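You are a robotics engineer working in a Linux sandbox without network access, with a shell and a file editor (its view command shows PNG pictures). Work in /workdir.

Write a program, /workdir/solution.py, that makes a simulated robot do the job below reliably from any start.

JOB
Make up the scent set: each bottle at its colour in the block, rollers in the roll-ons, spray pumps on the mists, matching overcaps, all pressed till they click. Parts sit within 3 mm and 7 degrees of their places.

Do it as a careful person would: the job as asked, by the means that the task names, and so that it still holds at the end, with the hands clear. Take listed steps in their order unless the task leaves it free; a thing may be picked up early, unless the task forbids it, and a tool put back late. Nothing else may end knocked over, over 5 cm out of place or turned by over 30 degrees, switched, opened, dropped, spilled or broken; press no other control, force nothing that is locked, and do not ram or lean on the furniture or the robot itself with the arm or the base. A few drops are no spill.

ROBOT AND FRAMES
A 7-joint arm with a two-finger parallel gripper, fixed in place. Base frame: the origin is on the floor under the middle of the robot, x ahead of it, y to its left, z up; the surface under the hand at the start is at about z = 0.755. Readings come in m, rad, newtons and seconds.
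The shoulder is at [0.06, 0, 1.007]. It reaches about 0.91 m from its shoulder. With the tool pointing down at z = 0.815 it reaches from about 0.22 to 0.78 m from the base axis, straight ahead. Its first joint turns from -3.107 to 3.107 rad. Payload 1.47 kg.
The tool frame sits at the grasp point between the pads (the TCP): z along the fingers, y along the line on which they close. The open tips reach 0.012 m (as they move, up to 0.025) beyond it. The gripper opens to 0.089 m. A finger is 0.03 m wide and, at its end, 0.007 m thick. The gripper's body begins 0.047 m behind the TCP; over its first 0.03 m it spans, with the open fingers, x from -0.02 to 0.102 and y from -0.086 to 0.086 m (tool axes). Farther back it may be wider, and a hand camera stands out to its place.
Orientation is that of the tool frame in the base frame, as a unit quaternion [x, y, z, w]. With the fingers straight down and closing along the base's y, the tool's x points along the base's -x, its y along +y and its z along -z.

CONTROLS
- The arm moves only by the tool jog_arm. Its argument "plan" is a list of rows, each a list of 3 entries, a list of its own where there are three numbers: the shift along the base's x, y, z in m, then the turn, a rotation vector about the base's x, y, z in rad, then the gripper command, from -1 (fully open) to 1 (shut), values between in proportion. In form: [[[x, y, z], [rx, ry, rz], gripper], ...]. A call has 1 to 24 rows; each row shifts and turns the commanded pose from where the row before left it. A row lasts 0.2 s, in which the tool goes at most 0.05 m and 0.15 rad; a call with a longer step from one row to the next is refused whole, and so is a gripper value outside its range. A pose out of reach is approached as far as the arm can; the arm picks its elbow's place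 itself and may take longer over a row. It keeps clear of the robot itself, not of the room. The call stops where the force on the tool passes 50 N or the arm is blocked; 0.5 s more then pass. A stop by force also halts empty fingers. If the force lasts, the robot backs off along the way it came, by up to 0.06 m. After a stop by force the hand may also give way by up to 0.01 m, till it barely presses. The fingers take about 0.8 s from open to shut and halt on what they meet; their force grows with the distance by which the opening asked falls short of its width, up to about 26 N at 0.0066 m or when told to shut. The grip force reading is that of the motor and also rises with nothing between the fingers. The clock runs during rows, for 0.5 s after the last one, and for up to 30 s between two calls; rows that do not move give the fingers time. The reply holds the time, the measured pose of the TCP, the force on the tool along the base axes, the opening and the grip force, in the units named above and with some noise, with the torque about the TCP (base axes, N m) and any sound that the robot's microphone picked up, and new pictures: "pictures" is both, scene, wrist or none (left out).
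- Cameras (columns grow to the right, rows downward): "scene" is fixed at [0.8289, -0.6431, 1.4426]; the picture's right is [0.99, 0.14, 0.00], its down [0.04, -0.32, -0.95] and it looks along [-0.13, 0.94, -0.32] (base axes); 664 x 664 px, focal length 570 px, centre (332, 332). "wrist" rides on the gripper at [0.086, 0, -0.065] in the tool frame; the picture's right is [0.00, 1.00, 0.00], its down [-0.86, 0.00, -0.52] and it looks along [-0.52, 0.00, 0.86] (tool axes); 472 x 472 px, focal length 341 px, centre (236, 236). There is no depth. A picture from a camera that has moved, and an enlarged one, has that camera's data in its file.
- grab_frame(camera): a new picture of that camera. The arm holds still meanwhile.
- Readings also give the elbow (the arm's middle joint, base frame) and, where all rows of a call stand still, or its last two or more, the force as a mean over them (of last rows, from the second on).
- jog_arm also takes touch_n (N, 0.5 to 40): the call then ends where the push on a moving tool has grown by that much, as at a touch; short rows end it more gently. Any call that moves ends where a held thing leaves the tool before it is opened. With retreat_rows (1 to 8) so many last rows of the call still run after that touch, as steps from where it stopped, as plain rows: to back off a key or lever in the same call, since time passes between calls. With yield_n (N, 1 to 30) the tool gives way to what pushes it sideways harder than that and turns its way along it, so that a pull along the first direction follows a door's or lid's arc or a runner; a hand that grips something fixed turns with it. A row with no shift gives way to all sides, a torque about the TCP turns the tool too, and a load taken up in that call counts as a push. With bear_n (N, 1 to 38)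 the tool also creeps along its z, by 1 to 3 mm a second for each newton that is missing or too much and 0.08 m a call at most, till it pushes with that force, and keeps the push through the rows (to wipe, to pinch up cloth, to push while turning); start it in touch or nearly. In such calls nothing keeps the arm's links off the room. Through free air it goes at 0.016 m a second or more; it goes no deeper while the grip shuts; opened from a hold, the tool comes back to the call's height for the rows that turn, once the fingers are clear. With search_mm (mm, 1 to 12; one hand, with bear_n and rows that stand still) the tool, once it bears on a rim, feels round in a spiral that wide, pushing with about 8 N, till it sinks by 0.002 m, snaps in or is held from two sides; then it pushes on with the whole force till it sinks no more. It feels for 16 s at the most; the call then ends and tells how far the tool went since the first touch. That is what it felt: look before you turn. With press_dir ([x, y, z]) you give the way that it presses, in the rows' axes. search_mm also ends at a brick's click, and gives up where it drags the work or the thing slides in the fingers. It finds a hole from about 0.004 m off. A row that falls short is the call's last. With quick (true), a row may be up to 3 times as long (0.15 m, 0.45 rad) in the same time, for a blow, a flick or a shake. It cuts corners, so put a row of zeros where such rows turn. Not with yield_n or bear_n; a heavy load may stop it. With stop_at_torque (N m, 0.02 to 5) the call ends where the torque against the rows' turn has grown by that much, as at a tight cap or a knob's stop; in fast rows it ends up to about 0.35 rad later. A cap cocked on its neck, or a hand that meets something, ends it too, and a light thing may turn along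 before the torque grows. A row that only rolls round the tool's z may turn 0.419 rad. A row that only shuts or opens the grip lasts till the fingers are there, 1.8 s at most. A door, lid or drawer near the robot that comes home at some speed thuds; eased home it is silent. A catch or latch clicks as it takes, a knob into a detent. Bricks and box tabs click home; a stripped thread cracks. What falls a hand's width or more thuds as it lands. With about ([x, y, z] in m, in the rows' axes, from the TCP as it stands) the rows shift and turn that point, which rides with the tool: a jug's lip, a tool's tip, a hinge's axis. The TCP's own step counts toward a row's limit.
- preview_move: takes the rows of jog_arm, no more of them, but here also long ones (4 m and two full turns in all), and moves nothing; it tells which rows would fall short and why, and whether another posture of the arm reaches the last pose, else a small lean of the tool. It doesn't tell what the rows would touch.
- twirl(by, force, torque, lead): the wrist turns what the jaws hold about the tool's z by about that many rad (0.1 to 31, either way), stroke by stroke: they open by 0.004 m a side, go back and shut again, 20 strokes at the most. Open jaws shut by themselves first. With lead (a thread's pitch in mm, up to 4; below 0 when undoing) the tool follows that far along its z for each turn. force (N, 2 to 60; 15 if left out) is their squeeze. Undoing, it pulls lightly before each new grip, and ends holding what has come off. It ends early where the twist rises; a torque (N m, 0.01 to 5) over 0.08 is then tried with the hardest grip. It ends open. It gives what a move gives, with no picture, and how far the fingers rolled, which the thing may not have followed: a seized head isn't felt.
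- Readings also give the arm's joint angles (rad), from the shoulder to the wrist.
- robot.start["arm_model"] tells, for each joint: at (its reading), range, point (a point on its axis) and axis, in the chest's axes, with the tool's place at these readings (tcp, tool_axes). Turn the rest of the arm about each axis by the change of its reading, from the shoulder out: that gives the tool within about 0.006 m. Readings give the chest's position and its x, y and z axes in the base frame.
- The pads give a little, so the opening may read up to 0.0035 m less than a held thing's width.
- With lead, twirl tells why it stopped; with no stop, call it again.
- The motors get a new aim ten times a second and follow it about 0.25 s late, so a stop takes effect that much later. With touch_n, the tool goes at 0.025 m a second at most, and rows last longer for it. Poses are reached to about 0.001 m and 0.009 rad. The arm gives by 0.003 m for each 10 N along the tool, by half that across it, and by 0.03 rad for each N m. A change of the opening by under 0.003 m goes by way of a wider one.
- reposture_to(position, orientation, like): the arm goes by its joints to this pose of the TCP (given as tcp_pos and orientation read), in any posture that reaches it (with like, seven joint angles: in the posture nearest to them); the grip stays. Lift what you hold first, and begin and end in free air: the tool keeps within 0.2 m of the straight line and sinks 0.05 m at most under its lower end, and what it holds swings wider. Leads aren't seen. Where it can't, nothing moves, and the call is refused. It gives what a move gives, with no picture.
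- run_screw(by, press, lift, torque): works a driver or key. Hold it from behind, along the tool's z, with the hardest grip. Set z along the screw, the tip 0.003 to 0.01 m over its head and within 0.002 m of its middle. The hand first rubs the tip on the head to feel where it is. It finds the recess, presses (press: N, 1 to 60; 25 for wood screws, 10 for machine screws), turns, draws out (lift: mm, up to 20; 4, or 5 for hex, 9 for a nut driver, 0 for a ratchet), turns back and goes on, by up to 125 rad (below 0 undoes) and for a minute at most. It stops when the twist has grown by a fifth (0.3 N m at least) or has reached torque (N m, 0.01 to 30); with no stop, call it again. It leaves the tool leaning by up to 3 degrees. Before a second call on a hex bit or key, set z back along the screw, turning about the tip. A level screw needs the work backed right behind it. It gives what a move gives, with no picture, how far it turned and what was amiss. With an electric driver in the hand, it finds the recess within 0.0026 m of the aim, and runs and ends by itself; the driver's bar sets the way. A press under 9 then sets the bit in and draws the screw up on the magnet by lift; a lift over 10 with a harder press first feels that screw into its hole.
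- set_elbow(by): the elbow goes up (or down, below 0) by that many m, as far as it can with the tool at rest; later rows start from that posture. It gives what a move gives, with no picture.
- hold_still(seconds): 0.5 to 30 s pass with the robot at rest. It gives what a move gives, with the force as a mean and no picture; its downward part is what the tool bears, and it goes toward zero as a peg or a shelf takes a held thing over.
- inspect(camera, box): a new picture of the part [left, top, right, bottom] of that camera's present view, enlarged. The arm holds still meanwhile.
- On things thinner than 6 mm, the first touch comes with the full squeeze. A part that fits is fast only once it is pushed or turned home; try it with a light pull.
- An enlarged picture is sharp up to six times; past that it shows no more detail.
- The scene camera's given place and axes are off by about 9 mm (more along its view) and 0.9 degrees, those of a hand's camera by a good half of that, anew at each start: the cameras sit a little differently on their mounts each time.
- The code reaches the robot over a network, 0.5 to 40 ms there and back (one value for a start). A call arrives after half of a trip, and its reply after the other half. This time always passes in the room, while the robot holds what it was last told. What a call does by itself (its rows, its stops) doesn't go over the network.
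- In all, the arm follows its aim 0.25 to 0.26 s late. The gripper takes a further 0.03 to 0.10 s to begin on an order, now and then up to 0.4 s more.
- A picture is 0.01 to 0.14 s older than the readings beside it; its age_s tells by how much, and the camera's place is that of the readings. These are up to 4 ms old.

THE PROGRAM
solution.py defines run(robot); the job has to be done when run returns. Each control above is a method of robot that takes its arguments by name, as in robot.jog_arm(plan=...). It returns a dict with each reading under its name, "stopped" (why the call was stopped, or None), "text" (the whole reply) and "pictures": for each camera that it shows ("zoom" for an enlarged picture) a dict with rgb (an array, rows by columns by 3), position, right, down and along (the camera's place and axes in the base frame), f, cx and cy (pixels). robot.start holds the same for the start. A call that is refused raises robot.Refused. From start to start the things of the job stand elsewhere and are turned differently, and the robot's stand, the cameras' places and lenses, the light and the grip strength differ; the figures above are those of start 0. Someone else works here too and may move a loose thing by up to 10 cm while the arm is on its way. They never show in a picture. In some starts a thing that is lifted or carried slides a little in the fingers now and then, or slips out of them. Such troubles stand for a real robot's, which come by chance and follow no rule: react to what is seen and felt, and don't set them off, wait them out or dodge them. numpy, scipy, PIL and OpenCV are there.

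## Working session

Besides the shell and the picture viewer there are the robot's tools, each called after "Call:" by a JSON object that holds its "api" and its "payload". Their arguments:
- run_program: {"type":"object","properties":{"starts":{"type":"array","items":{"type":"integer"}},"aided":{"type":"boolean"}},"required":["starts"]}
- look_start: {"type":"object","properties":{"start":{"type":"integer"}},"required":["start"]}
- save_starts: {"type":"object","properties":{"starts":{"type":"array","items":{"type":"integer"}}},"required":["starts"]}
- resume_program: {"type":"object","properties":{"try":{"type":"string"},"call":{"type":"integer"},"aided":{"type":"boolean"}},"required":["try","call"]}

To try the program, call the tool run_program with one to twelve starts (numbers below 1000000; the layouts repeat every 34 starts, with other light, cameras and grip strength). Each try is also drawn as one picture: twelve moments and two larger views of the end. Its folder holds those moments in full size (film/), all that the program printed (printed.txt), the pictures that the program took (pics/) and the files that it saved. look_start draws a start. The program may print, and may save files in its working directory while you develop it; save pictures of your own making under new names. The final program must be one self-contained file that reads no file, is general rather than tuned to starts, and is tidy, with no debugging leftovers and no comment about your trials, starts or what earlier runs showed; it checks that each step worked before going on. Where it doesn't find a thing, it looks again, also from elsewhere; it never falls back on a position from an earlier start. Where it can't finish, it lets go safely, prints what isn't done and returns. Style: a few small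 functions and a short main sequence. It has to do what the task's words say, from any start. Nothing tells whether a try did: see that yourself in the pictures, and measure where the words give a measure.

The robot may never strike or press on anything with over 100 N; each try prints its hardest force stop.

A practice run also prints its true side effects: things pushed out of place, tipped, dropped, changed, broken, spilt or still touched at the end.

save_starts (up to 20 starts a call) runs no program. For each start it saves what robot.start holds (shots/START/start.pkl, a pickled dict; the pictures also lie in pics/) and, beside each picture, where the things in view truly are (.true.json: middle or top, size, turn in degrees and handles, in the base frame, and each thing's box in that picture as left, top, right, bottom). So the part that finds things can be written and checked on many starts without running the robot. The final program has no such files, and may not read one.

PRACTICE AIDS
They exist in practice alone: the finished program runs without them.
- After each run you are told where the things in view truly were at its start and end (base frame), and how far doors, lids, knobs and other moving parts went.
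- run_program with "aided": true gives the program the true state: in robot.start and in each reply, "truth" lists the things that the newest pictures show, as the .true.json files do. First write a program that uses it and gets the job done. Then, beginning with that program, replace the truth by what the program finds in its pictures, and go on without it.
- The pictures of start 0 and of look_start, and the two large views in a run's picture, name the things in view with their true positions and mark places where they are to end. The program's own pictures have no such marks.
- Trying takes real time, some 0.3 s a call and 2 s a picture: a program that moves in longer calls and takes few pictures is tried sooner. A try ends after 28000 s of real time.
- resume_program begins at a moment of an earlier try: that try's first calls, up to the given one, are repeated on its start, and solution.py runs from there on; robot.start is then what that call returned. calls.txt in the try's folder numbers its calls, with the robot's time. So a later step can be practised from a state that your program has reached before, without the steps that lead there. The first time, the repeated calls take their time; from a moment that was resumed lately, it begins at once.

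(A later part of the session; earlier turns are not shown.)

```bash
cd /workdir && sed -n 1,480p dev/sol.py
```

```text
"""Makes up the scent set: bottles into the block, then rollers, spray pumps and overcaps.

The wrist camera surveys the bench and is calibrated on the block's colour patches. Parts are
measured by fitting their turned outlines to close-ups from three sides; everything else on the
bench goes into a height map. Each grasp is chosen so that the hand is clear both at the part and
at its seat. A part that cannot be gripped that way is first laid down on a free spot.
"""
from collections import Counter
from contextlib import suppress
from dataclasses import dataclass, replace
from functools import cache
from itertools import product

import cv2
import numpy as np
from scipy.optimize import least_squares
from scipy.spatial.transform import Rotation

cv2.setNumThreads(1)
RNG = np.random.default_rng(0)
MM = 1e-3
X, Y, UP = np.eye(3)

# Hue in degrees, tolerance and least saturation of each colour after white balance.
COLOURS = {"pink": (340, 18, 0.33), "blue": (213, 18, 0.5), "yellow": (45, 8, 0.6),
           "purple": (263, 18, 0.33), "green": (135, 18, 0.3)}
# The same for wood, and a colour that matches nothing: a white part in the hand's shadow is fitted by edges alone.
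WOOD, NO_COLOUR = (32, 14, 0.3), (0, 1, 2)

# The block: its top and the floor of its holes over the table, and offsets from the patches.
BLOCK_TOP, HOLE_FLOOR, PITCH, HOLE_OFFSET = 27.5 * MM, 9 * MM, 50 * MM, 28.35 * MM
BLOCK_OUTLINE = np.array([[-130, -24], [130, -24], [130, 57], [-130, 57]]) * MM
BOARD_TOP, RACK_TOP, GLASS_TOP = 9 * MM, 22 * MM, 65 * MM
LEVELS = np.array([0, BOARD_TOP, BLOCK_TOP])

# Maps of the bench: corner in the base frame, side and cell size.
MAP_CORNER, MAP_SIZE, CELL = np.array([-0.26, -0.3]), 1.26, 1.5 * MM

# The hand: pads in tool x and z, play beside a part, length that the pads cover, and heights over the table.
PAD_MIDDLE, PAD_TIPS = 5.5 * MM, np.array([[-15, 0, 25], [15, 0, 25]]) * MM
OPEN, PLAY, SHORT = 0.089, 3.5 * MM, 40 * MM
TRAVEL, HOVER = 0.155, 0.105
STILL, SPINS = np.zeros((2, 3)), np.radians(np.arange(0, 360, 15))

# Rings of the survey: distance from the shoulder, first and last bearing in degrees, pictures, pitch.
RINGS = (0.36, 0, 95, 6, 0.0), (0.5, 98, -6, 9, 0.0), (0.64, -8, 100, 10, 0.0), (0.78, 100, -8, 10, -0.09)

# Scores at which a fit counts as seated, as worth a second look, as a part and as beyond doubt.
SEATED_SCORE, DOUBTFUL_SCORE, LEAST_SCORE, SURE_SCORE = 0.4, 0.47, 0.6, 0.68

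# Tries for each part, and seconds for the job.
TRIES, TIME_LIMIT = 7, 3000


class Setback(Exception):
    """A step did not work out and has to be tried afresh."""


class Refusal(Setback):
    """The robot would not make a move."""


class Loss(Setback):
    """Something is no longer where it was, so that the bench has to be surveyed again."""


# ---------------------------------------------------------------- geometry

def unit(v):
    v = np.asarray(v, float)
    return v / np.maximum(np.linalg.norm(v, axis=-1, keepdims=True), 1e-12)


def heading(angle):
    return np.stack([np.cos(angle), np.sin(angle), 0 * angle], -1)


def frame(z, x):
    """Axes as columns, with the given z and an x as near to the given one as can be."""
    z = unit(z)
    y = unit(np.cross(z, x))
    return np.stack([np.cross(y, z), y, z], -1)


def turn(rotvec):
    return Rotation.from_rotvec(rotvec).as_matrix()


def apart(a, b):
    """Level distance between two points."""
    return np.linalg.norm(a[..., :2] - b[..., :2], axis=-1)


def ramp(value, zero, one):
    return np.clip((value - zero) / (one - zero), 0, 1)


def blur(image, sigma):
    return cv2.GaussianBlur(image, (0, 0), sigma)


def disc(radius):
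    return cv2.getStructuringElement(cv2.MORPH_ELLIPSE, (2 * radius + 1,) * 2)


# ---------------------------------------------------------------- the parts

class Shape:
    """A turned part, given in mm by height over its foot and radius.

    rims are circles that show as edges, bands are (from, to, weight) stretches in the part's own
    colour, seat is the foot's final height over the table and entry where it meets its host.
    """

    def __init__(self, name, outline, rims, bands, seat, entry):
        self.name, self.seat, self.entry = name, seat * MM, entry * MM
        self.heights, self.radii = np.array(outline, float).T * MM
        self.length = self.heights[-1]
        marks = np.array([*side_marks(outline), *rim_marks(rims), *self.band_marks(bands)], np.float32)
        self.points, self.tangents = marks[:, :3] * MM, marks[:, 3:6] * MM
        self.on_side, self.paint = marks[:, 6], marks[:, 7]
        self.visible = self.visibility()
        self.points[:, 0] -= self.length / 2

    def radius(self, height):
        return np.interp(height, self.heights, self.radii, left=0, right=0)

    def band_marks(self, bands):
        for low, high, weight in bands:
            for h, angle in product(np.linspace(low, high, 3), (-0.95, 0, 0.95)):
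                r = self.radius(h * MM) / MM
                yield h, r * np.cos(angle), r * np.sin(angle), 0, 0, 0, 0, weight

    def visibility(self):
        """Which marks the part itself leaves in sight, for elevations in steps of 5 degrees."""
        elevation, way = np.radians(np.arange(-90, 91, 5))[:, None, None], np.arange(1, 60) * MM
        height = self.points[:, :1] + way * np.sin(elevation)
        radius = np.hypot(self.points[:, 1:2] + way * np.cos(elevation), self.points[:, 2:])
        return ~(radius < self.radius(height) - 0.25 * MM).any(2)

    def depth(self, axis):
        """How far the lowest point is under the middle."""
        rise = axis[..., 2:]
        return np.max(self.radii * np.sqrt(abs(1 - rise ** 2)) - (self.heights - self.length / 2) * rise, -1)


def side_marks(outline):
    for (h0, r0), (h1, r1) in zip(outline, outline[1:]):
        count = int(np.ceil((h1 - h0) / 3.5)) if h1 - h0 > 2 else 0
        for step, side in product(range(count), (-1, 1)):
            dh, dr = (h1 - h0) / count, (r1 - r0) / count
            yield h0 + (step + 0.5) * dh, 0, side * (r0 + (step + 0.5) * dr), dh, 0, side * dr, 1, 0


def rim_marks(rims):
    for h, r in rims:
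        step = np.pi / np.ceil(0.7 * r)
        for angle in np.arange(step / 2, 2 * np.pi, step):
            x, y = r * np.cos(angle), r * np.sin(angle)
            yield h, x, y, 0, -y * step, x * step, 0, 0


def overcap(height, bore):
    return Shape("overcap", [(0, 12.4), (height - 1, 12.4), (height, 11.5)],
                 [(0, 12.4), (0, bore), (height - 1.2, 12.4), (height, 11.2)],
                 [(2, height - 3, 1)], seat=57.5, entry=86)


BOTTLE = Shape("bottle", [(0, 10.5), (1.5, 12), (47.3, 12), (48, 11), (48, 7.2), (60, 7.2)],
               [(0.7, 11.4), (16.5, 12.1), (44.7, 12.1), (60, 7.1), (60, 4.9)],
               [(18, 43, 1), (3, 13, -0.5), (51, 59, -0.5)], seat=9, entry=27.5)
ROLLER = Shape("roller", [(0, 3.5), (1.8, 4.8), (7.3, 4.8), (7.3, 7.2), (16.8, 7.2), (19, 5.7), (19, 4.9),
                          (21.3, 3.7), (23, 0)],
               [(0.5, 4), (7.3, 7.2), (16.8, 7.2), (19, 5)], [(9, 16, 1.65), (20.3, 22, -0.5)], seat=61.7, entry=69)
PUMP = Shape("spray pump", [(0, 1), (2, 1.6), (35, 1.6), (40, 4.2), (46, 4.2), (46, 9.4), (58.2, 9.4), (60, 7.6),
                            (60, 6.5), (71, 6.5), (72, 5.5)],
             [(0, 1), (46, 9.4), (58.5, 9.3), (71.5, 6.2)], [(3, 33, 1.2), (62, 71.7, 2)], seat=15, entry=69)
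ROLL_ON_CAP, MIST_CAP = overcap(33, 8.8), overcap(37, 10.6)


@dataclass(eq=False)
class Part:
    """A part's middle and its axis from foot to top, in the base frame or, when held, the tool's."""
    shape: Shape
    colour: str | None
    middle: np.ndarray
    axis: np.ndarray
    score: float = 0.0

    def cloud(self):
        """Points that fill the part."""
        height = np.linspace(0, self.shape.length, round(self.shape.length / (2 * MM)))[:, None, None]
        ring = heading(np.arange(16) * np.pi / 8) @ frame(self.axis, [0.3, 0.5, 0.1]).T
        offsets = self.shape.radius(height) * np.r_[ring, 0.55 * ring, 0.1 * ring[::4]]
        return np.concatenate(self.middle + (height - self.shape.length / 2) * self.axis + offsets)

    def covers(self, point, margin):
        return apart(self.cloud(), point).min() < margin

    def moved(self, position, axes):
        return replace(self, middle=position + axes @ self.middle, axis=axes @ self.axis)

    def seen_from(self, position, axes):
        return self.moved(-axes.T @ position, axes.T)


def best_first(parts):
    return sorted(parts, key=lambda part: -part.score)


# ---------------------------------------------------------------- pictures

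@dataclass
class Lens:
    """The wrist camera's place in the tool frame, and how its true axes differ from the given ones."""
    eye: np.ndarray
    twist: np.ndarray
    white: np.ndarray
    fingers: np.ndarray = None


class View:
    def __init__(self, picture, tcp, tool_axes, lens):
        self.rgb, self.tcp, self.tool_axes, self.lens = picture["rgb"], tcp, tool_axes, lens
        self.f, self.axes = picture["f"], frame(picture["along"], picture["right"])
        self.matrix = np.array([[self.f, 0, picture["cx"] - 0.5], [0, self.f, picture["cy"] - 0.5], [0, 0, 1]])

    @property
    def eye(self):
        return self.tcp + self.tool_axes @ self.lens.eye

    @property
    def projection(self):
        return self.matrix @ self.axes.T @ self.tool_axes @ self.lens.twist.T @ self.tool_axes.T

    def image(self):
        return (self.rgb / self.lens.white).astype(np.float32)

    def project(self, points):
        rays = (points - self.eye) @ self.projection.T
        return rays[..., :2] / np.maximum(rays[..., 2:], 1e-3)

    def on_level(self, pixels, level):
        rays = np.insert(np.asarray(pixels, float), 2, 1, axis=-1) @ np.linalg.inv(self.projection).T
        return self.eye + rays * (level - self.eye[2]) / rays[..., 2:]

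    def resample(self, image, origin, right, down, size, outside=0):
        """The image as it falls on a plane, given by its first pixel and the steps to the next ones."""
        warp = self.projection @ np.stack([right, down, origin - self.eye], 1)
        return cv2.warpPerspective(image, warp, size, flags=cv2.INTER_LINEAR | cv2.WARP_INVERSE_MAP,
                                   borderValue=(outside,) * 4)

    def background(self, points, margin=4):
        """The pixels that show neither the open fingers nor these points."""
        mask, pixels = np.zeros(self.rgb.shape[:2], np.uint8), self.project(points).round().astype(int)
        mask[tuple(pixels[((pixels >= 0) & (pixels < len(mask))).all(1)].T[::-1])] = 1
        return (cv2.dilate(mask, disc(margin)) == 0) & ~self.lens.fingers


def likeness(image, colour):
    """How well each pixel matches a colour, given by name or as in COLOURS; None stands for white."""
    hue, saturation, value = cv2.split(cv2.cvtColor(image, cv2.COLOR_RGB2HSV))
    if colour is None:
        greenish = (image @ np.float32([-0.5, 1, -0.5])) / (value + 0.01)
        return ramp(saturation, 0.22, 0.13) * ramp(value, 0.28, 0.42) * ramp(greenish, 0.07, 0.04)
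    own, tolerance, least = COLOURS.get(colour, colour)
    off = abs((hue - own + 180) % 360 - 180) / tolerance
    return ramp(off, 1.25, 0.75) * ramp(saturation, least - 0.05, least + 0.05) * ramp(value, 0.05, 0.1)


def gradients(image):
    return cv2.Sobel(image, -1, 1, 0, scale=1 / 8), cv2.Sobel(image, -1, 0, 1, scale=1 / 8)


def edge_field(image):
    """Edge directions as doubled angles, with faint and strong edges brought to a like strength."""
    gx, gy = map(np.nan_to_num, gradients(blur(np.log(image + 0.1), 0.8)))
    doubled = cv2.merge([(gx * gx - gy * gy).sum(2), 2 * (gx * gy).sum(2)])
    strength = np.sqrt(np.hypot(doubled[..., 0], doubled[..., 1])) + 1e-6
    return doubled / (strength * (blur(strength, 3) + 0.5 * strength + 0.015))[..., None]


def sparkle(image, scale):
    """High where the brightness changes in all directions, low on plain surfaces and straight edges."""
    gx, gy = gradients(blur(np.log(image[..., 1] + 0.15), 0.7))
    xx, xy, yy = (blur(term, scale) for term in (gx * gx, gx * gy, gy * gy))
    return scale * np.sqrt(np.maximum((xx + yy) / 2 - np.hypot((xx - yy) / 2, xy), 0))


def white_blobs(image):
    return np.tanh(sparkle(image, 3) / 0.12) * blur(likeness(image, None), 2) ** 2


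def paint(image, colour, pixel):
    """How well each pixel matches a part's own colour. Bright steel does not pass for white."""
    steel = 0 if colour else np.tanh((sparkle(image, 0.7 * MM / pixel) / 0.06) ** 2)
    return likeness(image, colour) * (1 - steel)


# ---------------------------------------------------------------- fitting parts to pictures

class Focus:
    """Views re-aimed at one spot, in which many poses of a shape can be scored at once."""

    def __init__(self, views, spot, half, pixel, colour, softness, gap=np.inf):
        self.spot, self.size, self.gap, tiles, cameras = spot, 2 * int(half / pixel), gap, [], []
        for view in views:
            axes, distance = frame(spot - view.eye, view.tool_axes[:, 1]), np.linalg.norm(spot - view.eye)
            right, down = axes.T[:2] * pixel
            image = blur(view.image(), 0.4 * view.f * pixel / distance)
            image = view.resample(image, spot - (right + down) * self.size / 2, right, down, (self.size,) * 2, np.nan)
            tiles.append(blur(np.dstack([edge_field(image), paint(np.nan_to_num(image), colour, pixel)]), softness))
            cameras.append((view.eye - spot, axes * [distance / pixel, distance / pixel, 1]))
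        self.tiles = np.concatenate(tiles)
        self.eyes, self.cameras = (np.array(column, np.float32) for column in zip(*cameras))

    def project(self, shape, middles, axes):
        """Pixels, tangents and visibility of the shape's marks, by view, pose and mark."""
        axes = axes.astype(np.float32)
        to_eye = self.eyes[:, None] - (middles - self.spot).astype(np.float32)
        along = np.sum(to_eye * axes, -1, keepdims=True)
        across = to_eye - along * axes
        distance = np.linalg.norm(across, axis=-1, keepdims=True) + 1e-6
        basis = np.stack([np.broadcast_to(axes, across.shape), across / distance, np.cross(axes, across) / distance], 2)
        basis = (basis @ self.cameras[:, None]).swapaxes(2, 3)
        bulge = shape.on_side * shape.points[:, 2] ** 3 / 2 / np.maximum(distance, 0.03) ** 2
        rays = basis @ shape.points.T + basis[..., 2:] * bulge[:, :, None] - (to_eye @ self.cameras)[..., None]
        x, y = np.moveaxis(rays[:, :, :2] / rays[:, :, 2:], 2, 0) + self.size / 2
        elevation = (np.arctan2(along - shape.points[:, 0], distance) * 36 / np.pi + 18.5).astype(int)
        tx, ty = np.moveaxis(basis[:, :, :2] @ shape.tangents.T, 2, 0)
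        visible = shape.visible & (abs(shape.points[:, 2]) < self.gap)
        return x, y, tx, ty, visible[elevation, np.arange(len(shape.points))]

    def score(self, shape, middles, axes):
        """The match of edges and colour for each pose. Of many views, the worst may be blocked and do not count."""
        x, y, tx, ty, seen = self.project(shape, middles, axes)
        y = y.clip(0, self.size - 1) + self.size * np.arange(len(y), dtype=np.float32)[:, None, None]
        found = cv2.remap(self.tiles, np.concatenate(x), np.concatenate(y), cv2.INTER_LINEAR).reshape(*x.shape, 3)
        length = np.hypot(tx, ty)
        agreement = (found[..., 0] * (ty * ty - tx * tx) - found[..., 1] * 2 * tx * ty) / (length + 1e-6)
        edges = (agreement * seen).sum(2) / (length * seen).sum(2)
        painted = (found[..., 2] * seen) @ shape.paint / (seen @ np.sign(shape.paint).clip(0) + 1e-3)
        return np.sort(edges + 0.3 * np.minimum(painted, 1), 0)[len(x) // 5 * 2:].mean(0)


def climb(score, middles, axes, spreads, lever, keep, brood=16):
    """Improves each of the best few poses by ever smaller random steps. Returns middles, axes and scores."""
    scores = np.concatenate([score(middles[n:n + 500], axes[n:n + 500]) for n in range(0, len(axes), 500)])
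    best = np.argsort(-scores)[:keep]
    middles, axes, scores = middles[best], axes[best], scores[best]
    for spread in spreads:
        steps = RNG.normal(0, spread, (2, brood, *axes.shape)) * RNG.uniform(0.2, 1.3, (brood, len(axes), 1))
        new_middles, new_axes = middles + steps[0], unit(axes + steps[1] / lever)
        new_scores = score(new_middles.reshape(-1, 3), new_axes.reshape(-1, 3)).reshape(brood, -1)
        best = np.r_[scores[None], new_scores].argmax(0), np.arange(len(axes))
        middles, axes, scores = (np.r_[old[None], new][best] for old, new in
                                 ((middles, new_middles), (axes, new_axes), (scores, new_scores)))
    order = np.argsort(-scores)
    return middles[order], axes[order], scores[order]


def resting_poses(shape, spot, table, lying):
    """Random ways for the shape to lie or lean over the spot, or else to stand on either end."""
    count = int(1e5 * shape.length) + 1000 if lying else 1000
    lean = RNG.normal(0, 0.3, count) * (RNG.random(count) < 0.4)
    tilt = (np.pi / 2 + lean if lying else RNG.choice([0, np.pi], count, p=[0.7, 0.3]))[:, None]
    axes = heading(RNG.uniform(0, 2 * np.pi, count)) * np.sin(tilt) + UP * np.cos(tilt)
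    middles = spot + RNG.normal(0, 4 * MM, (count, 3)) + axes * RNG.uniform(-0.45, 0.3, (count, 1)) * shape.length
    middles[:, 2] = table + RNG.choice(LEVELS, count, p=[0.5, 0.42, 0.08]) + shape.depth(axes)
    return middles, axes


def fit_resting(views, spot, table, shape, colour):
    """The best lying and the best standing pose of a shape at the spot."""
    def on(place, half, pixel, softness):
        focus = Focus(views, place, half, pixel, colour, softness)
        def score(middles, axes):
            gap = middles[:, 2] - shape.depth(axes) - table
            afloat = ramp(abs(gap[:, None] - LEVELS).min(1), 2.5 * MM, 7 * MM)
            on_tip = ramp(axes[:, 2], -0.4, -0.7) * (shape.radii[-1] == 0)
            return focus.score(shape, middles, axes) - 20 * np.maximum(0, -2 * MM - gap) - 0.05 * afloat - 0.1 * on_tip
        return score
    rough, lever = on(spot, 0.025 + 0.7 * shape.length, shape.radii.max() / 18, 1.8), shape.length / 3
    for lying, keep in ((True, 40), (False, 12)):
        poses = climb(rough, *resting_poses(shape, spot, table, lying), np.geomspace(2, 0.8, 5) * MM, lever, keep, 10)
        poses = climb(rough, np.r_[poses[0], poses[0]], np.r_[poses[1], -poses[1]], [0.7 * MM] * 3, lever, keep // 3)
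        sharp = on(poses[0][0], 0.02 + shape.length / 2, 0.25 * MM, 1.0)
        poses = climb(sharp, *poses[:2], np.geomspace(0.8, 0.3, 5) * MM, lever, keep // 4)
        either_way = poses[0][[0, 1, 0]], poses[1][[0, 1, 0]] * [[1], [1], [-1]]
        middles, axes, scores = climb(sharp, *either_way, np.geomspace(0.4, 0.07, 9) * MM, lever, 3, 20)
        if axes[0, 2] > 0.98:
            middles, axes, _ = climb(sharp, middles[:1], UP[None], np.geomspace(0.4, 0.07, 6) * MM, np.inf, 1, 20)
        yield Part(shape, colour, middles[0], axes[0], scores[0])


def wrong_way_round(views, cap):
    """How strongly the views say that a cap is open at its top: the open end looks uneven, the closed one smooth."""
    doubt = 0.0
    for view, side in product(views, (-1, 1)):
        end = cap.middle + side * cap.axis * cap.shape.length / 2
        facing = side * unit(view.eye - end) @ cap.axis
        if facing > 0.2:
            down, right = frame(cap.axis, view.eye - end).T[:2] * 2 * MM
            face = view.resample(blur(view.image().max(2), 1.5), end - 5.5 * right - 1.5 * down, right, down, (12, 4))
            doubt += side * facing * np.log(abs(np.diff(np.log(face + 0.02), 2)).mean() / 0.06 + 1e-3)
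    return doubt


def fit_in_place(views, part):
    """The best score of a part within about a millimetre of where it should be."""
    focus = Focus(views, part.middle, 0.045, 0.3 * MM, part.colour, 1.2)
    def score(middles, axes):
        return focus.score(part.shape, middles, axes) - 0.03 * np.sum((middles - part.middle) ** 2, 1) / MM ** 2
    return climb(score, part.middle[None], part.axis[None], [0.5 * MM] * 4, np.inf, 1, 40)[2][0]


def fit_held(view, part, closing):
    """Where a part is between pads that close along a direction: as given, unless it has clearly slid."""
    in_plane, lever = np.eye(3) - np.outer(closing, closing), part.shape.length / 3
    def on(pixel):
        focus = Focus([view], part.middle, 0.05, pixel, part.colour or NO_COLOUR, 1.5, 0.85 * part.shape.radii.max())
        def score(middles, axes):
            off = middles - part.middle
            astray = (off @ closing / MM) ** 2 + (axes @ closing / 0.03) ** 2
            slid = np.linalg.norm(off * [2, 2, 1], axis=1) / (10 * MM) + np.linalg.norm(axes - part.axis, axis=1) / 0.3
            return focus.score(part.shape, middles, axes) - 0.03 * astray - 0.05 * slid
        return score
    spread = RNG.random((2500, 1))
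    middles = part.middle + spread * RNG.normal(0, 8 * MM, (2500, 3)) @ in_plane
    axes = unit(part.axis + spread * RNG.normal(0, 0.2, (2500, 3)) @ in_plane)
    middles, axes, _ = climb(on(0.5 * MM), middles, axes, np.geomspace(1.2, 0.4, 5) * MM, lever, 20)
    sharp = on(0.2 * MM)
    middles, axes, scores = climb(sharp, middles, axes, np.geomspace(0.6, 0.07, 12) * MM, lever, 6, 24)
    unmoved = climb(sharp, part.middle[None], part.axis[None], [0.25 * MM] * 3, lever, 1, 40)[2]
    sight, swung = unit(part.middle - view.eye), (axes[0] - part.axis) * part.shape.length / 2
    way = sum(np.linalg.norm(np.cross(shift, sight)) for shift in (middles[0] - part.middle, swung))
    if way < 6 * MM or scores[0] - unmoved[0] < 0.09:
        return part
    return replace(part, middle=middles[0], axis=axes[0])


# ---------------------------------------------------------------- the block

@dataclass
class Block:
    """The block's frame: its origin is the middle patch, x runs along the patches, y to the holes."""
    origin: np.ndarray
    yaw: float
    order: list

    def point(self, x, y):
        return self.origin + x * heading(self.yaw) + y * heading(self.yaw + np.pi / 2)

    def place(self, colour, y=0.0):
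        return self.point(PITCH * (self.order.index(colour) - 2), y)

    def outline(self, margin=0.0):
        return np.array([self.point(*corner) for corner in BLOCK_OUTLINE + margin * np.sign(BLOCK_OUTLINE)])

    def cloud(self, front=-24, back=57, depth=BLOCK_TOP):
        """Points that fill the block, or its slice between two distances in mm from the patches."""
        x, y, z = np.mgrid[-130:131:4, front:back + 1:4, 0:depth / MM + 1:4.5].reshape(3, -1, 1) * MM
        return self.point(x, y) - z * UP

    def label(self, view, pixel=0.5 * MM):
        """The strip from 40 mm before the patches to 40 mm behind them, as seen from straight above."""
        steps = (pixel * heading(self.yaw + angle) for angle in (0, np.pi / 2))
        return view.resample(view.image()[..., 1].copy(), self.point(-0.125, -0.04), *steps, (500, 160), np.nan)

    def unmoved(self, view):
        """Whether a view shows a good part of some patch in its place, with none of its colour beside it."""
        along, across = (MM * heading(self.yaw + angle) for angle in (0, np.pi / 2))
        for colour in self.order:
            corner = self.place(colour) - 27 * along - 10 * across
            seen = view.resample(likeness(blur(view.image(), 0.7), colour), corner, along, across, (55, 21)) > 0.4
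            if seen.sum() > 200 and seen.sum() < seen[3:-3, 3:-3].sum() + 10:
                return True
        return False
```

```bash
cd /workdir && sed -n 480,960p dev/sol.py
```

```text
def patches(view, level):
    """The view, colour and middle pixel of each colour patch that is seen whole."""
    image = blur(view.image(), 0.7)
    for colour in COLOURS:
        mask = (likeness(image, colour) > 0.4).astype(np.uint8)
        for contour in cv2.findContours(mask, cv2.RETR_EXTERNAL, cv2.CHAIN_APPROX_NONE)[0]:
            if len(contour) > 60 and 0 < contour.min() and contour.max() < len(mask) - 1:
                middle, sides, _ = cv2.minAreaRect((view.on_level(contour[:, 0], level)[:, :2] / MM).astype(np.float32))
                if 41 < max(sides) < 50 and 8 < min(sides) < 14:
                    yield view, colour, view.project(np.append(np.array(middle) * MM, level))


def guess_block(sightings, level):
    """A first pose of the block and the order of its colours, with the holes on the darker side."""
    places = {colour: [view.on_level(pixel, level) for view, seen, pixel in sightings if seen == colour]
              for colour in COLOURS}
    if not all(places.values()):
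        raise Setback("the block was not found")
    places = {colour: np.median(points, 0) for colour, points in places.items()}
    middle = np.mean(list(places.values()), 0)
    along = np.linalg.svd(np.array(list(places.values())) - middle)[2][0]
    order = sorted(places, key=lambda colour: places[colour] @ along)
    block = Block(middle, np.arctan2(along[1], along[0]), order)
    label = np.nanmedian([block.label(view) for view, _, _ in sightings], 0)
    if np.nanmedian(label[98:110]) > np.nanmedian(label[50:62]):
        return Block(middle, block.yaw + np.pi, order[::-1])
    return block


def fit_block(block, sightings, lens=None):
    """Fits the block to its patches; with a lens, also its height and the camera's mounting."""
    def misses(x):
        block.origin[:2], block.yaw = x[:2], x[2]
        if lens:
            block.origin[2], lens.eye, lens.twist = x[3], eye + x[4:7], turn(x[7:])
        offsets = [view.project(block.place(colour)) - pixel for view, colour, pixel in sightings]
        return np.concatenate([*offsets, 30 * x[4:]])
    x, eye = np.r_[block.origin[:2], block.yaw, [block.origin[2]] + [0] * 6 if lens else []], lens and lens.eye
    x = least_squares(misses, x, loss="soft_l1", x_scale=MM).x
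    x = least_squares(misses, x, loss="cauchy", f_scale=0.7, x_scale=MM).x
    return np.median(abs(misses(x)))


def read_mists(block, views):
    """The two colours with the shorter word under their patch: MIST rather than ROLL-ON."""
    words = np.nanmedian([block.label(view) for view in views], 0)[46:62].reshape(16, 5, 100)
    ink = 1 - np.nanmin(words, 0) / np.nanpercentile(words, 90, axis=(0, 2))[:, None]
    ends = ink[:, 9:15].mean(1) + ink[:, -15:-9].mean(1)
    return tuple(block.order[index] for index in np.argsort(ends)[:2])


# ---------------------------------------------------------------- maps of the bench

def cells(points, cell=CELL):
    """Column and row of points in a map."""
    return ((points[..., :2] - MAP_CORNER) / cell).round().astype(int).clip(0, round(MAP_SIZE / cell) - 1)


def overlay(views, images, level, cell=CELL):
    """Sum, sum of squares and count of the images as they fall on a level. Zero pixels do not count."""
    sums = np.zeros((3, *[round(MAP_SIZE / cell)] * 2), np.float32)
    for view, image in zip(views, images):
        corners = cells(view.on_level(list(product((0, len(image)), repeat=2)), level), cell)
        low, high = corners.min(0), corners.max(0) + 1
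        tile = view.resample(image, np.append(MAP_CORNER + low * cell, level), *np.eye(3)[:2] * cell, high - low)
        for total, term in zip(sums, (tile, tile * tile, tile != 0)):
            total[low[1]:high[1], low[0]:high[0]] += term
    return sums


def places(mask, levels, cell=CELL):
    """The points of a map's chosen cells, at one level or at a level for each cell."""
    return np.c_[MAP_CORNER + cell * np.argwhere(mask)[:, ::-1], np.broadcast_to(levels, mask.shape)[mask]]


def average(views, measure, levels, known, cell=CELL):
    """For each level, a map of the views' mean of a measure, leaving out what the known points hide."""
    images = [(measure(blur(view.image(), 0.6)) + 1e-3) * view.background(known) for view in views]
    for level in levels:
        total, _, count = overlay(views, images, level, cell)
        yield total / (count + 0.3)


def likely_spots(views, table, colour, known):
    """Places where white parts or parts of a colour may be, the likeliest first."""
    cell, levels, found = 3 * MM, table + np.array([13, 22, 32, 43, 75]) * MM, []
    measure = white_blobs if colour is None else lambda image: likeness(image, colour)
    for level, votes in zip(levels, average(views, measure, levels, known, cell)):
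        votes = blur(votes, 1.3) - 0.7 * blur(votes, 8)
        peaks = (votes == cv2.dilate(votes, disc(3))) & (votes > 0.06)
        found += zip(votes[peaks], places(peaks, level, cell))
    spots = []
    for _, spot in sorted(found, key=lambda item: -item[0])[:300]:
        if not spots or apart(spot, np.array(spots)).min() > 0.018:
            spots.append(spot)
    return spots


def height_map(views, table, known):
    """Heights over the table of all that is not known: where the views' fine details coincide.

    Details that match at a low level are taken out before the high levels are tried.
    """
    details = []
    for view in views:
        grey = np.log(view.image() + 0.15).mean(2)
        details.append(np.tanh((blur(grey, 0.6) - blur(grey, 1.9)) / 0.05) * view.background(known))
    heights, best = 0.0, 0.05
    for height in np.r_[0:66:3, 66:126:4]:
        if height == 36:
            matched = places(best > 0.25, table + heights)
            details = [detail * view.background(matched, 1) for view, detail in zip(views, details)]
        total, squares, count = overlay(views, details, table + height * MM)
        shared = blur((total * total - squares) / np.maximum(count * (count - 1), 1), 1.3)
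        match = shared / (blur(squares / np.maximum(count, 1), 1.3) + 0.05) - 0.7 / np.sqrt(count + 0.1)
        heights, best = np.where(match > best, height * MM, heights), np.maximum(best, match)
    heights = cv2.medianBlur(np.where(heights > BOARD_TOP + 4 * MM, heights, 0).astype(np.float32), 3)
    _, labels, sizes, _ = cv2.connectedComponentsWithStats((heights > 0).astype(np.uint8))
    heights[sizes[labels, cv2.CC_STAT_AREA] < 20] = 0
    return heights


def woodwork(views, table, known):
    """Heights of the flat boards and of the smaller rack, which is taken to be full of clear glass bottles."""
    wood, = average(views, lambda image: likeness(image, WOOD), [table + BOARD_TOP], known)
    wood = cv2.morphologyEx((wood > 0.5).astype(np.uint8), cv2.MORPH_CLOSE, disc(4))
    rack = np.zeros_like(wood)
    for contour in cv2.findContours(wood, cv2.RETR_EXTERNAL, cv2.CHAIN_APPROX_SIMPLE)[0]:
        if 0.012 < cv2.contourArea(cv2.convexHull(contour)) * CELL ** 2 < 0.023:
            cv2.fillConvexPoly(rack, cv2.convexHull(contour), 1)
    boards = cv2.morphologyEx(wood, cv2.MORPH_CLOSE, disc(8))
    return np.max([BOARD_TOP * boards, RACK_TOP * rack, GLASS_TOP * cv2.erode(rack, disc(8))], 0).astype(np.float32)


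def bare_table(views, table, known):
    """The cells in which the views show plain, bright table top."""
    def plainness(image):
        slope = np.hypot(*gradients(blur(image[..., 1], 1)))
        return likeness(image, None) * ramp(slope, 0.03, 0.01) * ramp(image[..., 1], 0.5, 0.85)
    plain, = average(views, plainness, [table], known)
    return cv2.morphologyEx((plain > 0.55).astype(np.uint8), cv2.MORPH_CLOSE, disc(2)) > 0


def raised(heights, table, block, parts):
    """A height map with the block and the parts put in."""
    tops = np.zeros_like(heights)
    for cloud in map(Part.cloud, parts):
        np.maximum.at(tops, tuple(cells(cloud).T[::-1]), cloud[:, 2] - table)
    solid = cv2.fillConvexPoly(np.zeros_like(heights), cells(block.outline(2 * MM)), BLOCK_TOP)
    return np.max([heights, solid, cv2.dilate(tops, disc(2))], 0)


class Obstacles:
    """The heights round a place, shrunk and grown by several margins, to judge how clear the hand is."""
    MARGINS, WEIGHTS = (-2, 0, 2, 4, 7), np.array([4, 2, 0.9, 0.4, 0.2])

    def __init__(self, heights, table, place):
        self.low, high = cells(place - 0.25), cells(place + 0.25)
        near = heights[self.low[1]:high[1], self.low[0]:high[0]] + np.float32(table)
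        self.layers = np.dstack([(cv2.erode if margin < 0 else cv2.dilate)(near, disc(abs(margin)))
                                 for margin in self.MARGINS])

    def cost(self, points):
        column, row = np.moveaxis((cells(points) - self.low).clip(0, np.array(self.layers.shape[1::-1]) - 1), -1, 0)
        overlap = (self.layers[row, column] - points[..., 2:]).max(-2)
        return ramp(overlap, -1.5 * MM, 0.5 * MM) @ self.WEIGHTS + 40 * overlap[..., 0].clip(0, None)


# ---------------------------------------------------------------- the arm

class Arm:
    """The arm's kinematics, for many poses at once."""

    def __init__(self, start):
        model, chest = start["arm_model"], np.array(start["chest position"])
        self.zero, self.limits = np.array(model["at"]), np.array(model["range"]) + [0.1, -0.1]
        self.pivots, self.hinges = np.array(model["point"]) + chest, unit(model["axis"])
        self.tcp, self.tool_axes = np.array(model["tcp"]) + chest, np.array(model["tool_axes"]).T
        self.shoulder = self.pivots[0]

    def forward(self, joints):
        axes, shift, pivots, hinges = np.tile(np.eye(3), (len(joints), 1, 1)), 0, [], []
        for pivot, hinge, angles in zip(self.pivots, self.hinges, (joints - self.zero).T):
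            pivots.append(axes @ pivot + shift)
            hinges.append(axes @ hinge)
            axes = axes @ turn(np.outer(angles, hinge))
            shift = pivots[-1] - axes @ pivot
        return axes @ self.tcp + shift, axes @ self.tool_axes, np.stack(pivots, 1), np.stack(hinges, 1)

    def solve(self, positions, axes):
        """Joint angles with the elbow up for each pose, and whether the pose is well within reach."""
        wrists = positions - 0.2 * axes[:, :, 2] - self.shoulder
        rest = np.tile([0, 0.4, 0, 1.4, 0, 0.9, 0], (len(positions), 1))
        rest[:, 0] = np.arctan2(wrists[:, 1], wrists[:, 0])
        joints = rest.copy()
        for step in range(40):
            tcp, reached, pivots, hinges = self.forward(joints)
            fingers = reached[:, :, 2]
            slopes = np.dstack([np.cross(hinges, tcp[:, None] - pivots), np.cross(hinges, fingers[:, None]) / 4])[:, :6]
            pull = (rest - joints)[:, :6] * [0, 0, 0.15, 0, 0.1, 0] * (step < 32)
            miss = np.c_[positions - tcp, (axes[:, :, 2] - fingers) / 4] - np.einsum("nji,nj->ni", slopes, pull)
            damped = np.linalg.solve(slopes.swapaxes(1, 2) @ slopes + 2e-4 * np.eye(6), miss[..., None])
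            change = pull + (slopes @ damped)[..., 0]
            change *= 0.35 / np.maximum(abs(change).max(1, keepdims=True), 0.35)
            joints[:, :6] = (joints[:, :6] + change).clip(*self.limits[:6].T)
        joints[:, 6] = np.arctan2(*(np.sum(axes[:, :, 0] * reached[:, :, index], 1) for index in (1, 0)))
        span = np.linalg.norm(pivots[:, 5] - self.shoulder, axis=1)
        within = (np.linalg.norm(miss, axis=1) < 2 * MM) & (abs(joints[:, 6]) < self.limits[6, 1] - 0.1)
        return joints, within & (0.24 < span) & (span < 0.642) & (apart(pivots[:, 5], self.shoulder) > 0.1)

    def outward(self, point):
        return unit((point - self.shoulder) * [1, 1, 0])


@cache
def hand_points(opening):
    """Points on the outside of the fingers, the gripper's body and the camera, in the tool frame."""
    pad = [(x, 25) for x in range(-15, 16, 5)] + list(product((-15, 15), (19, 12, 4, -5, -14)))
    finger = [(x, y, z) for x, z in pad for y in (0, 7)] + list(product((-8, 0, 8), [13], (17, 5)))
    links, housing = ((14, 18, -22), (6, 28, -28), (6, 39, -37), (6, 50, -46)), ((22, -45), (38, -90), (44, -150))
    finger += [(side * x, y, z) for side in (-1, 1) for x, y, z in links]
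    fingers = [(x, side * (opening / MM / 2 + y), z) for x, y, z in finger for side in (-1, 1)]
    body = [(side * x, y, z) for side in (-1, 1) for x, z in housing for y in range(-52, 53, 13)]
    boxes = list(product((-57, 77, 110), (-22, 0, 22), (-64, -85, -105)))
    return np.array(fingers + body + boxes) * MM


def way_in(axes):
    """The direction nearest to straight up in which the pads slide past a part."""
    return unit(UP - axes[2, 1] * axes[:, 1])


def lifted(position, axes, level, held=None):
    """The position, raised till the hand and what it holds are wholly over a level."""
    points = hand_points(OPEN) if held is None else np.r_[hand_points(OPEN), held.cloud()]
    lift = level - position[..., 2] - (axes[..., 2, :] @ points.T).min(-1)
    return position + np.multiply.outer(np.maximum(lift, 0), UP)


class Hand:
    """Moves the tool and takes the wrist camera's pictures."""

    def __init__(self, robot):
        self.robot, self.state, self.arm = robot, robot.start, Arm(robot.start)
        self.opening, self.held, self.held_width, self.clicked = OPEN, None, 0.0, False
        picture = robot.start["pictures"]["wrist"]
        self.table, self.lens = 0.755, Lens(self.axes.T @ (picture["position"] - self.position), np.eye(3), np.ones(3))
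        self.camera = {**picture, "axes": self.axes.T @ frame(picture["along"], picture["right"])}

    @property
    def position(self):
        return np.array(self.state["tcp_pos"])

    @property
    def axes(self):
        return Rotation.from_quat(self.state["orientation"]).as_matrix()

    def call(self, control, **arguments):
        try:
            self.state = control(**arguments)
        except self.robot.Refused as refusal:
            raise Refusal(f"a move was refused: {refusal}")
        self.clicked |= "snap" in str(self.state.get("heard"))
        if self.held and self.state["gripper_width"] < max(self.held_width - 4 * MM, 0.6 * MM):
            self.held = None
            raise Loss("the part slipped out of the fingers")
        return self.state

    def jog(self, rows, **options):
        plan = [[shift.tolist(), rotvec.tolist(), float(1 - 2 * self.opening / OPEN)] for shift, rotvec in rows]
        return self.call(self.robot.jog_arm, plan=plan, **options)

    def move(self, position, axes=None, step=0.025, **options):
        """Goes in a straight line and returns how far the tool stays from the goal."""
        shift = position - self.position
        rotvec = np.zeros(3) if axes is None else Rotation.from_matrix(axes @ self.axes.T).as_rotvec()
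        count = int(max(np.linalg.norm(shift) / step, np.linalg.norm(rotvec) / 0.12)) + 1
        self.jog([(shift / count, rotvec / count)] * count, **options)
        return np.linalg.norm(position - self.position)

    def feel(self, position, axes=None, force=3):
        """Moves slowly, stops at a touch and tells whether the tool got there."""
        miss = self.move(position, axes, touch_n=force)
        if miss > 1.5 * MM and not self.state["stopped"]:
            miss = self.move(position, axes, touch_n=force)
        return miss < (3 if self.state["stopped"] else 5) * MM

    def grip(self, opening):
        self.opening, self.held = min(opening, OPEN), None
        return self.jog([STILL])["gripper_width"]

    def press(self, force, **options):
        self.jog([STILL] * 7, bear_n=force, press_dir=[0, 0, -1], **options)

    def take(self, held, aside):
        """Notes a part that the pads have just centred between them, and draws it out of its place."""
        axis = np.sign(held.axis) * Y if abs(held.axis[1]) > 0.5 else unit(held.axis * (X + UP))
        self.held = replace(held, middle=held.middle * (X + UP), axis=axis)
        self.held_width = self.state["gripper_width"]
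        if aside.any():
            self.move(self.position + aside, step=0.004)
        self.move(self.position + 0.025 * way_in(self.axes), step=0.008)

    def let_go(self, width):
        """Opens a little and slides off a part of that width."""
        self.grip(max(width, self.state["gripper_width"] - PLAY) + 2 * PLAY)
        self.move(self.position + 0.025 * way_in(self.axes), step=0.008)
        self.clear()

    def clear(self):
        self.rise(TRAVEL)
        if self.opening < OPEN and not self.held:
            self.grip(OPEN)

    def aloft(self, position, axes, height):
        """The nearest position in reach that is so high over the table, and the joint angles for it."""
        position = lifted(position, axes, self.table + height, self.held)
        positions = position - np.outer(np.linspace(0, 0.24, 13), self.arm.outward(position))
        joints, within = self.arm.solve(positions, np.tile(axes, (len(positions), 1, 1)))
        return positions[within.argmax()], joints[within.argmax()]

    def rise(self, height):
        """Goes straight up clear of everything near, then on to a height over the table."""
        if lifted(self.position, self.axes, self.table + height - 5 * MM, self.held)[2] > self.position[2]:
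            hover, aloft = self.hover(self.position, self.axes), self.aloft(self.position, self.axes, height)[0]
            if apart(hover, aloft) > MM:
                self.move(hover)
            self.move(aloft)

    def hover(self, position, axes):
        return lifted(position, axes, self.table + HOVER, self.held)

    def swing(self, position, axes, joints):
        self.call(self.robot.reposture_to, position=position.tolist(), like=joints.tolist(),
                  orientation=Rotation.from_matrix(axes).as_quat().tolist())

    def glide(self, position, axes, joints):
        """Goes gently in a straight line, turning the tool the way that leads to these joint angles."""
        start = np.array(self.state["joint angles"])
        count = int(max(np.linalg.norm(joints - start) / 0.08, np.linalg.norm(position - self.position) / 0.025)) + 2
        turns = self.arm.forward(np.linspace(start, joints, count))[1]
        turns[0], turns[-1] = self.axes, axes
        shifts = np.diff(self.hover(np.linspace(self.position, position, count), turns), axis=0)
        rows = list(zip(shifts, Rotation.from_matrix(turns[1:] @ turns[:-1].swapaxes(1, 2)).as_rotvec()))
        for first in range(0, len(rows), 24):
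            if self.jog(rows[first:first + 24])["stopped"]:
                return

    def travel(self, position, axes):
        """Goes over a place: low and gently with a part, else by the joints. If one way fails, the other is tried."""
        for way, height in [(self.glide, HOVER), (self.swing, TRAVEL)][::1 if self.held else -1]:
            self.rise(height)
            goal, joints = self.aloft(position, axes, height)
            with suppress(Refusal):
                way(goal, axes, joints)
            if np.linalg.norm(self.position - goal) < 0.012 and np.trace(self.axes.T @ axes) > 2.99:
                return
        raise Setback("the arm did not get to its goal")

    def stop_at(self, position, axes):
        """Travels and lets the arm come to rest for a picture."""
        self.travel(position, axes)
        self.call(self.robot.hold_still, seconds=0.5)

    def go_over(self, position, axes):
        self.travel(position, axes)
        self.move(self.hover(position, axes), axes, step=0.015)

    def look(self):
        return View(self.robot.grab_frame(camera="wrist")["pictures"]["wrist"], self.position, self.axes, self.lens)

    def station(self, eye, bearing, pitch=0.0):
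        """Takes a picture from a place, looking down and pitched towards the bearing."""
        along = bearing * np.sin(pitch) - UP * np.cos(pitch)
        axes = frame(along, np.cross(bearing, UP)) @ self.camera["axes"].T
        self.stop_at(eye - axes @ self.lens.eye, axes)
        return self.look()

    def close_up(self, spot, half):
        """An enlarged picture of a spot, or of the part of the view that is nearest to it."""
        ray = self.camera["axes"].T @ (self.axes.T @ (spot - self.position) - self.lens.eye)
        size, scale = len(self.camera["rgb"]), self.camera["f"] / max(ray[2], 0.03)
        reach = min(scale * half, size / 2)
        pixel = (scale * ray[:2] + size / 2).clip(reach, size - reach)
        reply = self.robot.inspect(camera="wrist", box=np.r_[pixel - reach, pixel + reach].tolist())
        return View(reply["pictures"]["zoom"], self.position, self.axes, self.lens)

    def look_round(self, spot, sides=3):
        """Close-ups of a spot from several sides, with the tool leaning as little as the reach allows."""
        leans, outward = np.linspace(0, 0.75, 6)[:, None], self.arm.outward(spot)
        for roll in np.linspace(1, -1, sides) * np.copysign(0.85 + sides / 4, self.state["joint angles"][6]):
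            axes = frame(outward * np.sin(leans) - UP * np.cos(leans), outward) @ turn(roll * UP)
            positions = spot + 0.035 * axes[:, :, 0] - axes[:, :, 2] * (self.table + 0.18 - spot[2]) / np.cos(leans)
            within = self.arm.solve(positions, axes)[1]
            choice = within.argmax() if within.any() else -1
            self.stop_at(positions[choice], axes[choice])
            yield self.close_up(spot, 0.07)

    def carried(self):
        """The held part in the base frame."""
        return self.held.moved(self.position, self.axes)

    def check_hold(self):
        """Looks whether a long part has slid, and takes its new place. Too little shows of a short one."""
        if self.held.shape.length > SHORT:
            part = fit_held(self.close_up(self.carried().middle, 0.05), self.carried(), self.axes[:, 1])
            self.held = part.seen_from(self.position, self.axes)

    def sees(self, part, least):
        """Whether a part is in its place, by a look from where the hand is or else from all round."""
        return (fit_in_place([self.close_up(part.middle, 0.05)], part) > least
                or fit_in_place(list(self.look_round(part.middle)), part) > least)


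# ---------------------------------------------------------------- what is on the bench

class Bench:
    """The block, the loose parts, the jobs that are done and the heights of all else.

    A job is a shape and the colour of the place in the block at which it belongs.
    """

    def __init__(self, hand):
        self.hand, self.block, self.loose, self.mishaps = hand, None, [], []
        self.jobs, self.done, self.tries, self.detours = [], [], Counter(), 0
        self.heights = self.bare = None
        self.known_table, self.stale = [], True

    def seat(self, shape, colour):
        """A part as it is to end."""
        middle = self.block.place(colour, HOLE_OFFSET) + (shape.seat + shape.length / 2 - BLOCK_TOP) * UP
        return Part(shape, None if shape in (ROLLER, PUMP) else colour, middle, UP)

    def parts(self):
        return self.loose + [self.seat(*job) for job in self.done]

    def stack(self, colour):
        """The parts that have been seated at a colour, from the top down."""
        return [self.seat(*job) for job in reversed(self.jobs) if job in self.done and job[1] == colour]

    def next_jobs(self):
        """The jobs of the earliest step that can still be tried and whose host is in place."""
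        left = [job for job in self.jobs if job not in self.done]
        ready = [job for job in left if self.tries[job] < TRIES and job == next(j for j in left if j[1] == job[1])]
        return [job for job in ready if job[0].name == ready[0][0].name]

    def missing(self, colour):
        """The shapes of which more parts of a colour are needed than are known."""
        needed = Counter(job[0] for job in self.jobs if job not in self.done and self.seat(*job).colour == colour)
        return needed - Counter(part.shape for part in self.loose if part.colour == colour)

    def trouble(self, place):
        """How many grasps have failed near a place."""
        return sum(apart(place, failed) < 0.02 for failed, _ in self.mishaps)

    def obstacles(self, place, *without):
        """What is in the way round a place. It is taken to be a little larger where grasps have failed."""
        parts = [part for part in self.parts() if all(apart(part.middle, other.middle) > 2 * MM for other in without)]
        heights = cv2.dilate(self.heights, disc(min(self.trouble(place), 2)))
        return Obstacles(raised(heights, self.hand.table, self.block, parts), self.hand.table, place)

    def sweep(self):
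        """Pictures of the whole bench, from slightly different places each time."""
        hand, views, offset = self.hand, [], RNG.uniform(-4, 4)
        for radius, first, last, count, pitch in RINGS:
            for bearing in heading(np.radians(np.linspace(first, last, count) + offset)):
                eye = np.append((hand.arm.shoulder + radius * bearing)[:2], hand.table + 0.33)
                views.append(hand.station(eye, bearing, pitch))
        return views

    def calibrate(self, views):
        """Finds the white balance, the block, the camera's mounting and, from the label, the jobs."""
        hand, level = self.hand, self.hand.table + BLOCK_TOP
        pixels = np.concatenate([view.rgb[::8, ::8].reshape(-1, 3) for view in views])
        order = np.argsort(pixels.mean(1))
        hand.lens.white = pixels[order[int(0.7 * len(order)):int(0.95 * len(order))]].mean(0)
        dark = np.median([view.rgb[..., 1] for view in views], 0) < 0.35 * hand.lens.white[1]
        hand.lens.fingers = cv2.dilate(dark.astype(np.uint8), disc(6)) > 0
        block = guess_block([patch for view in views for patch in patches(view, level)], level)
        for angle in (1.9, -1.9):
```

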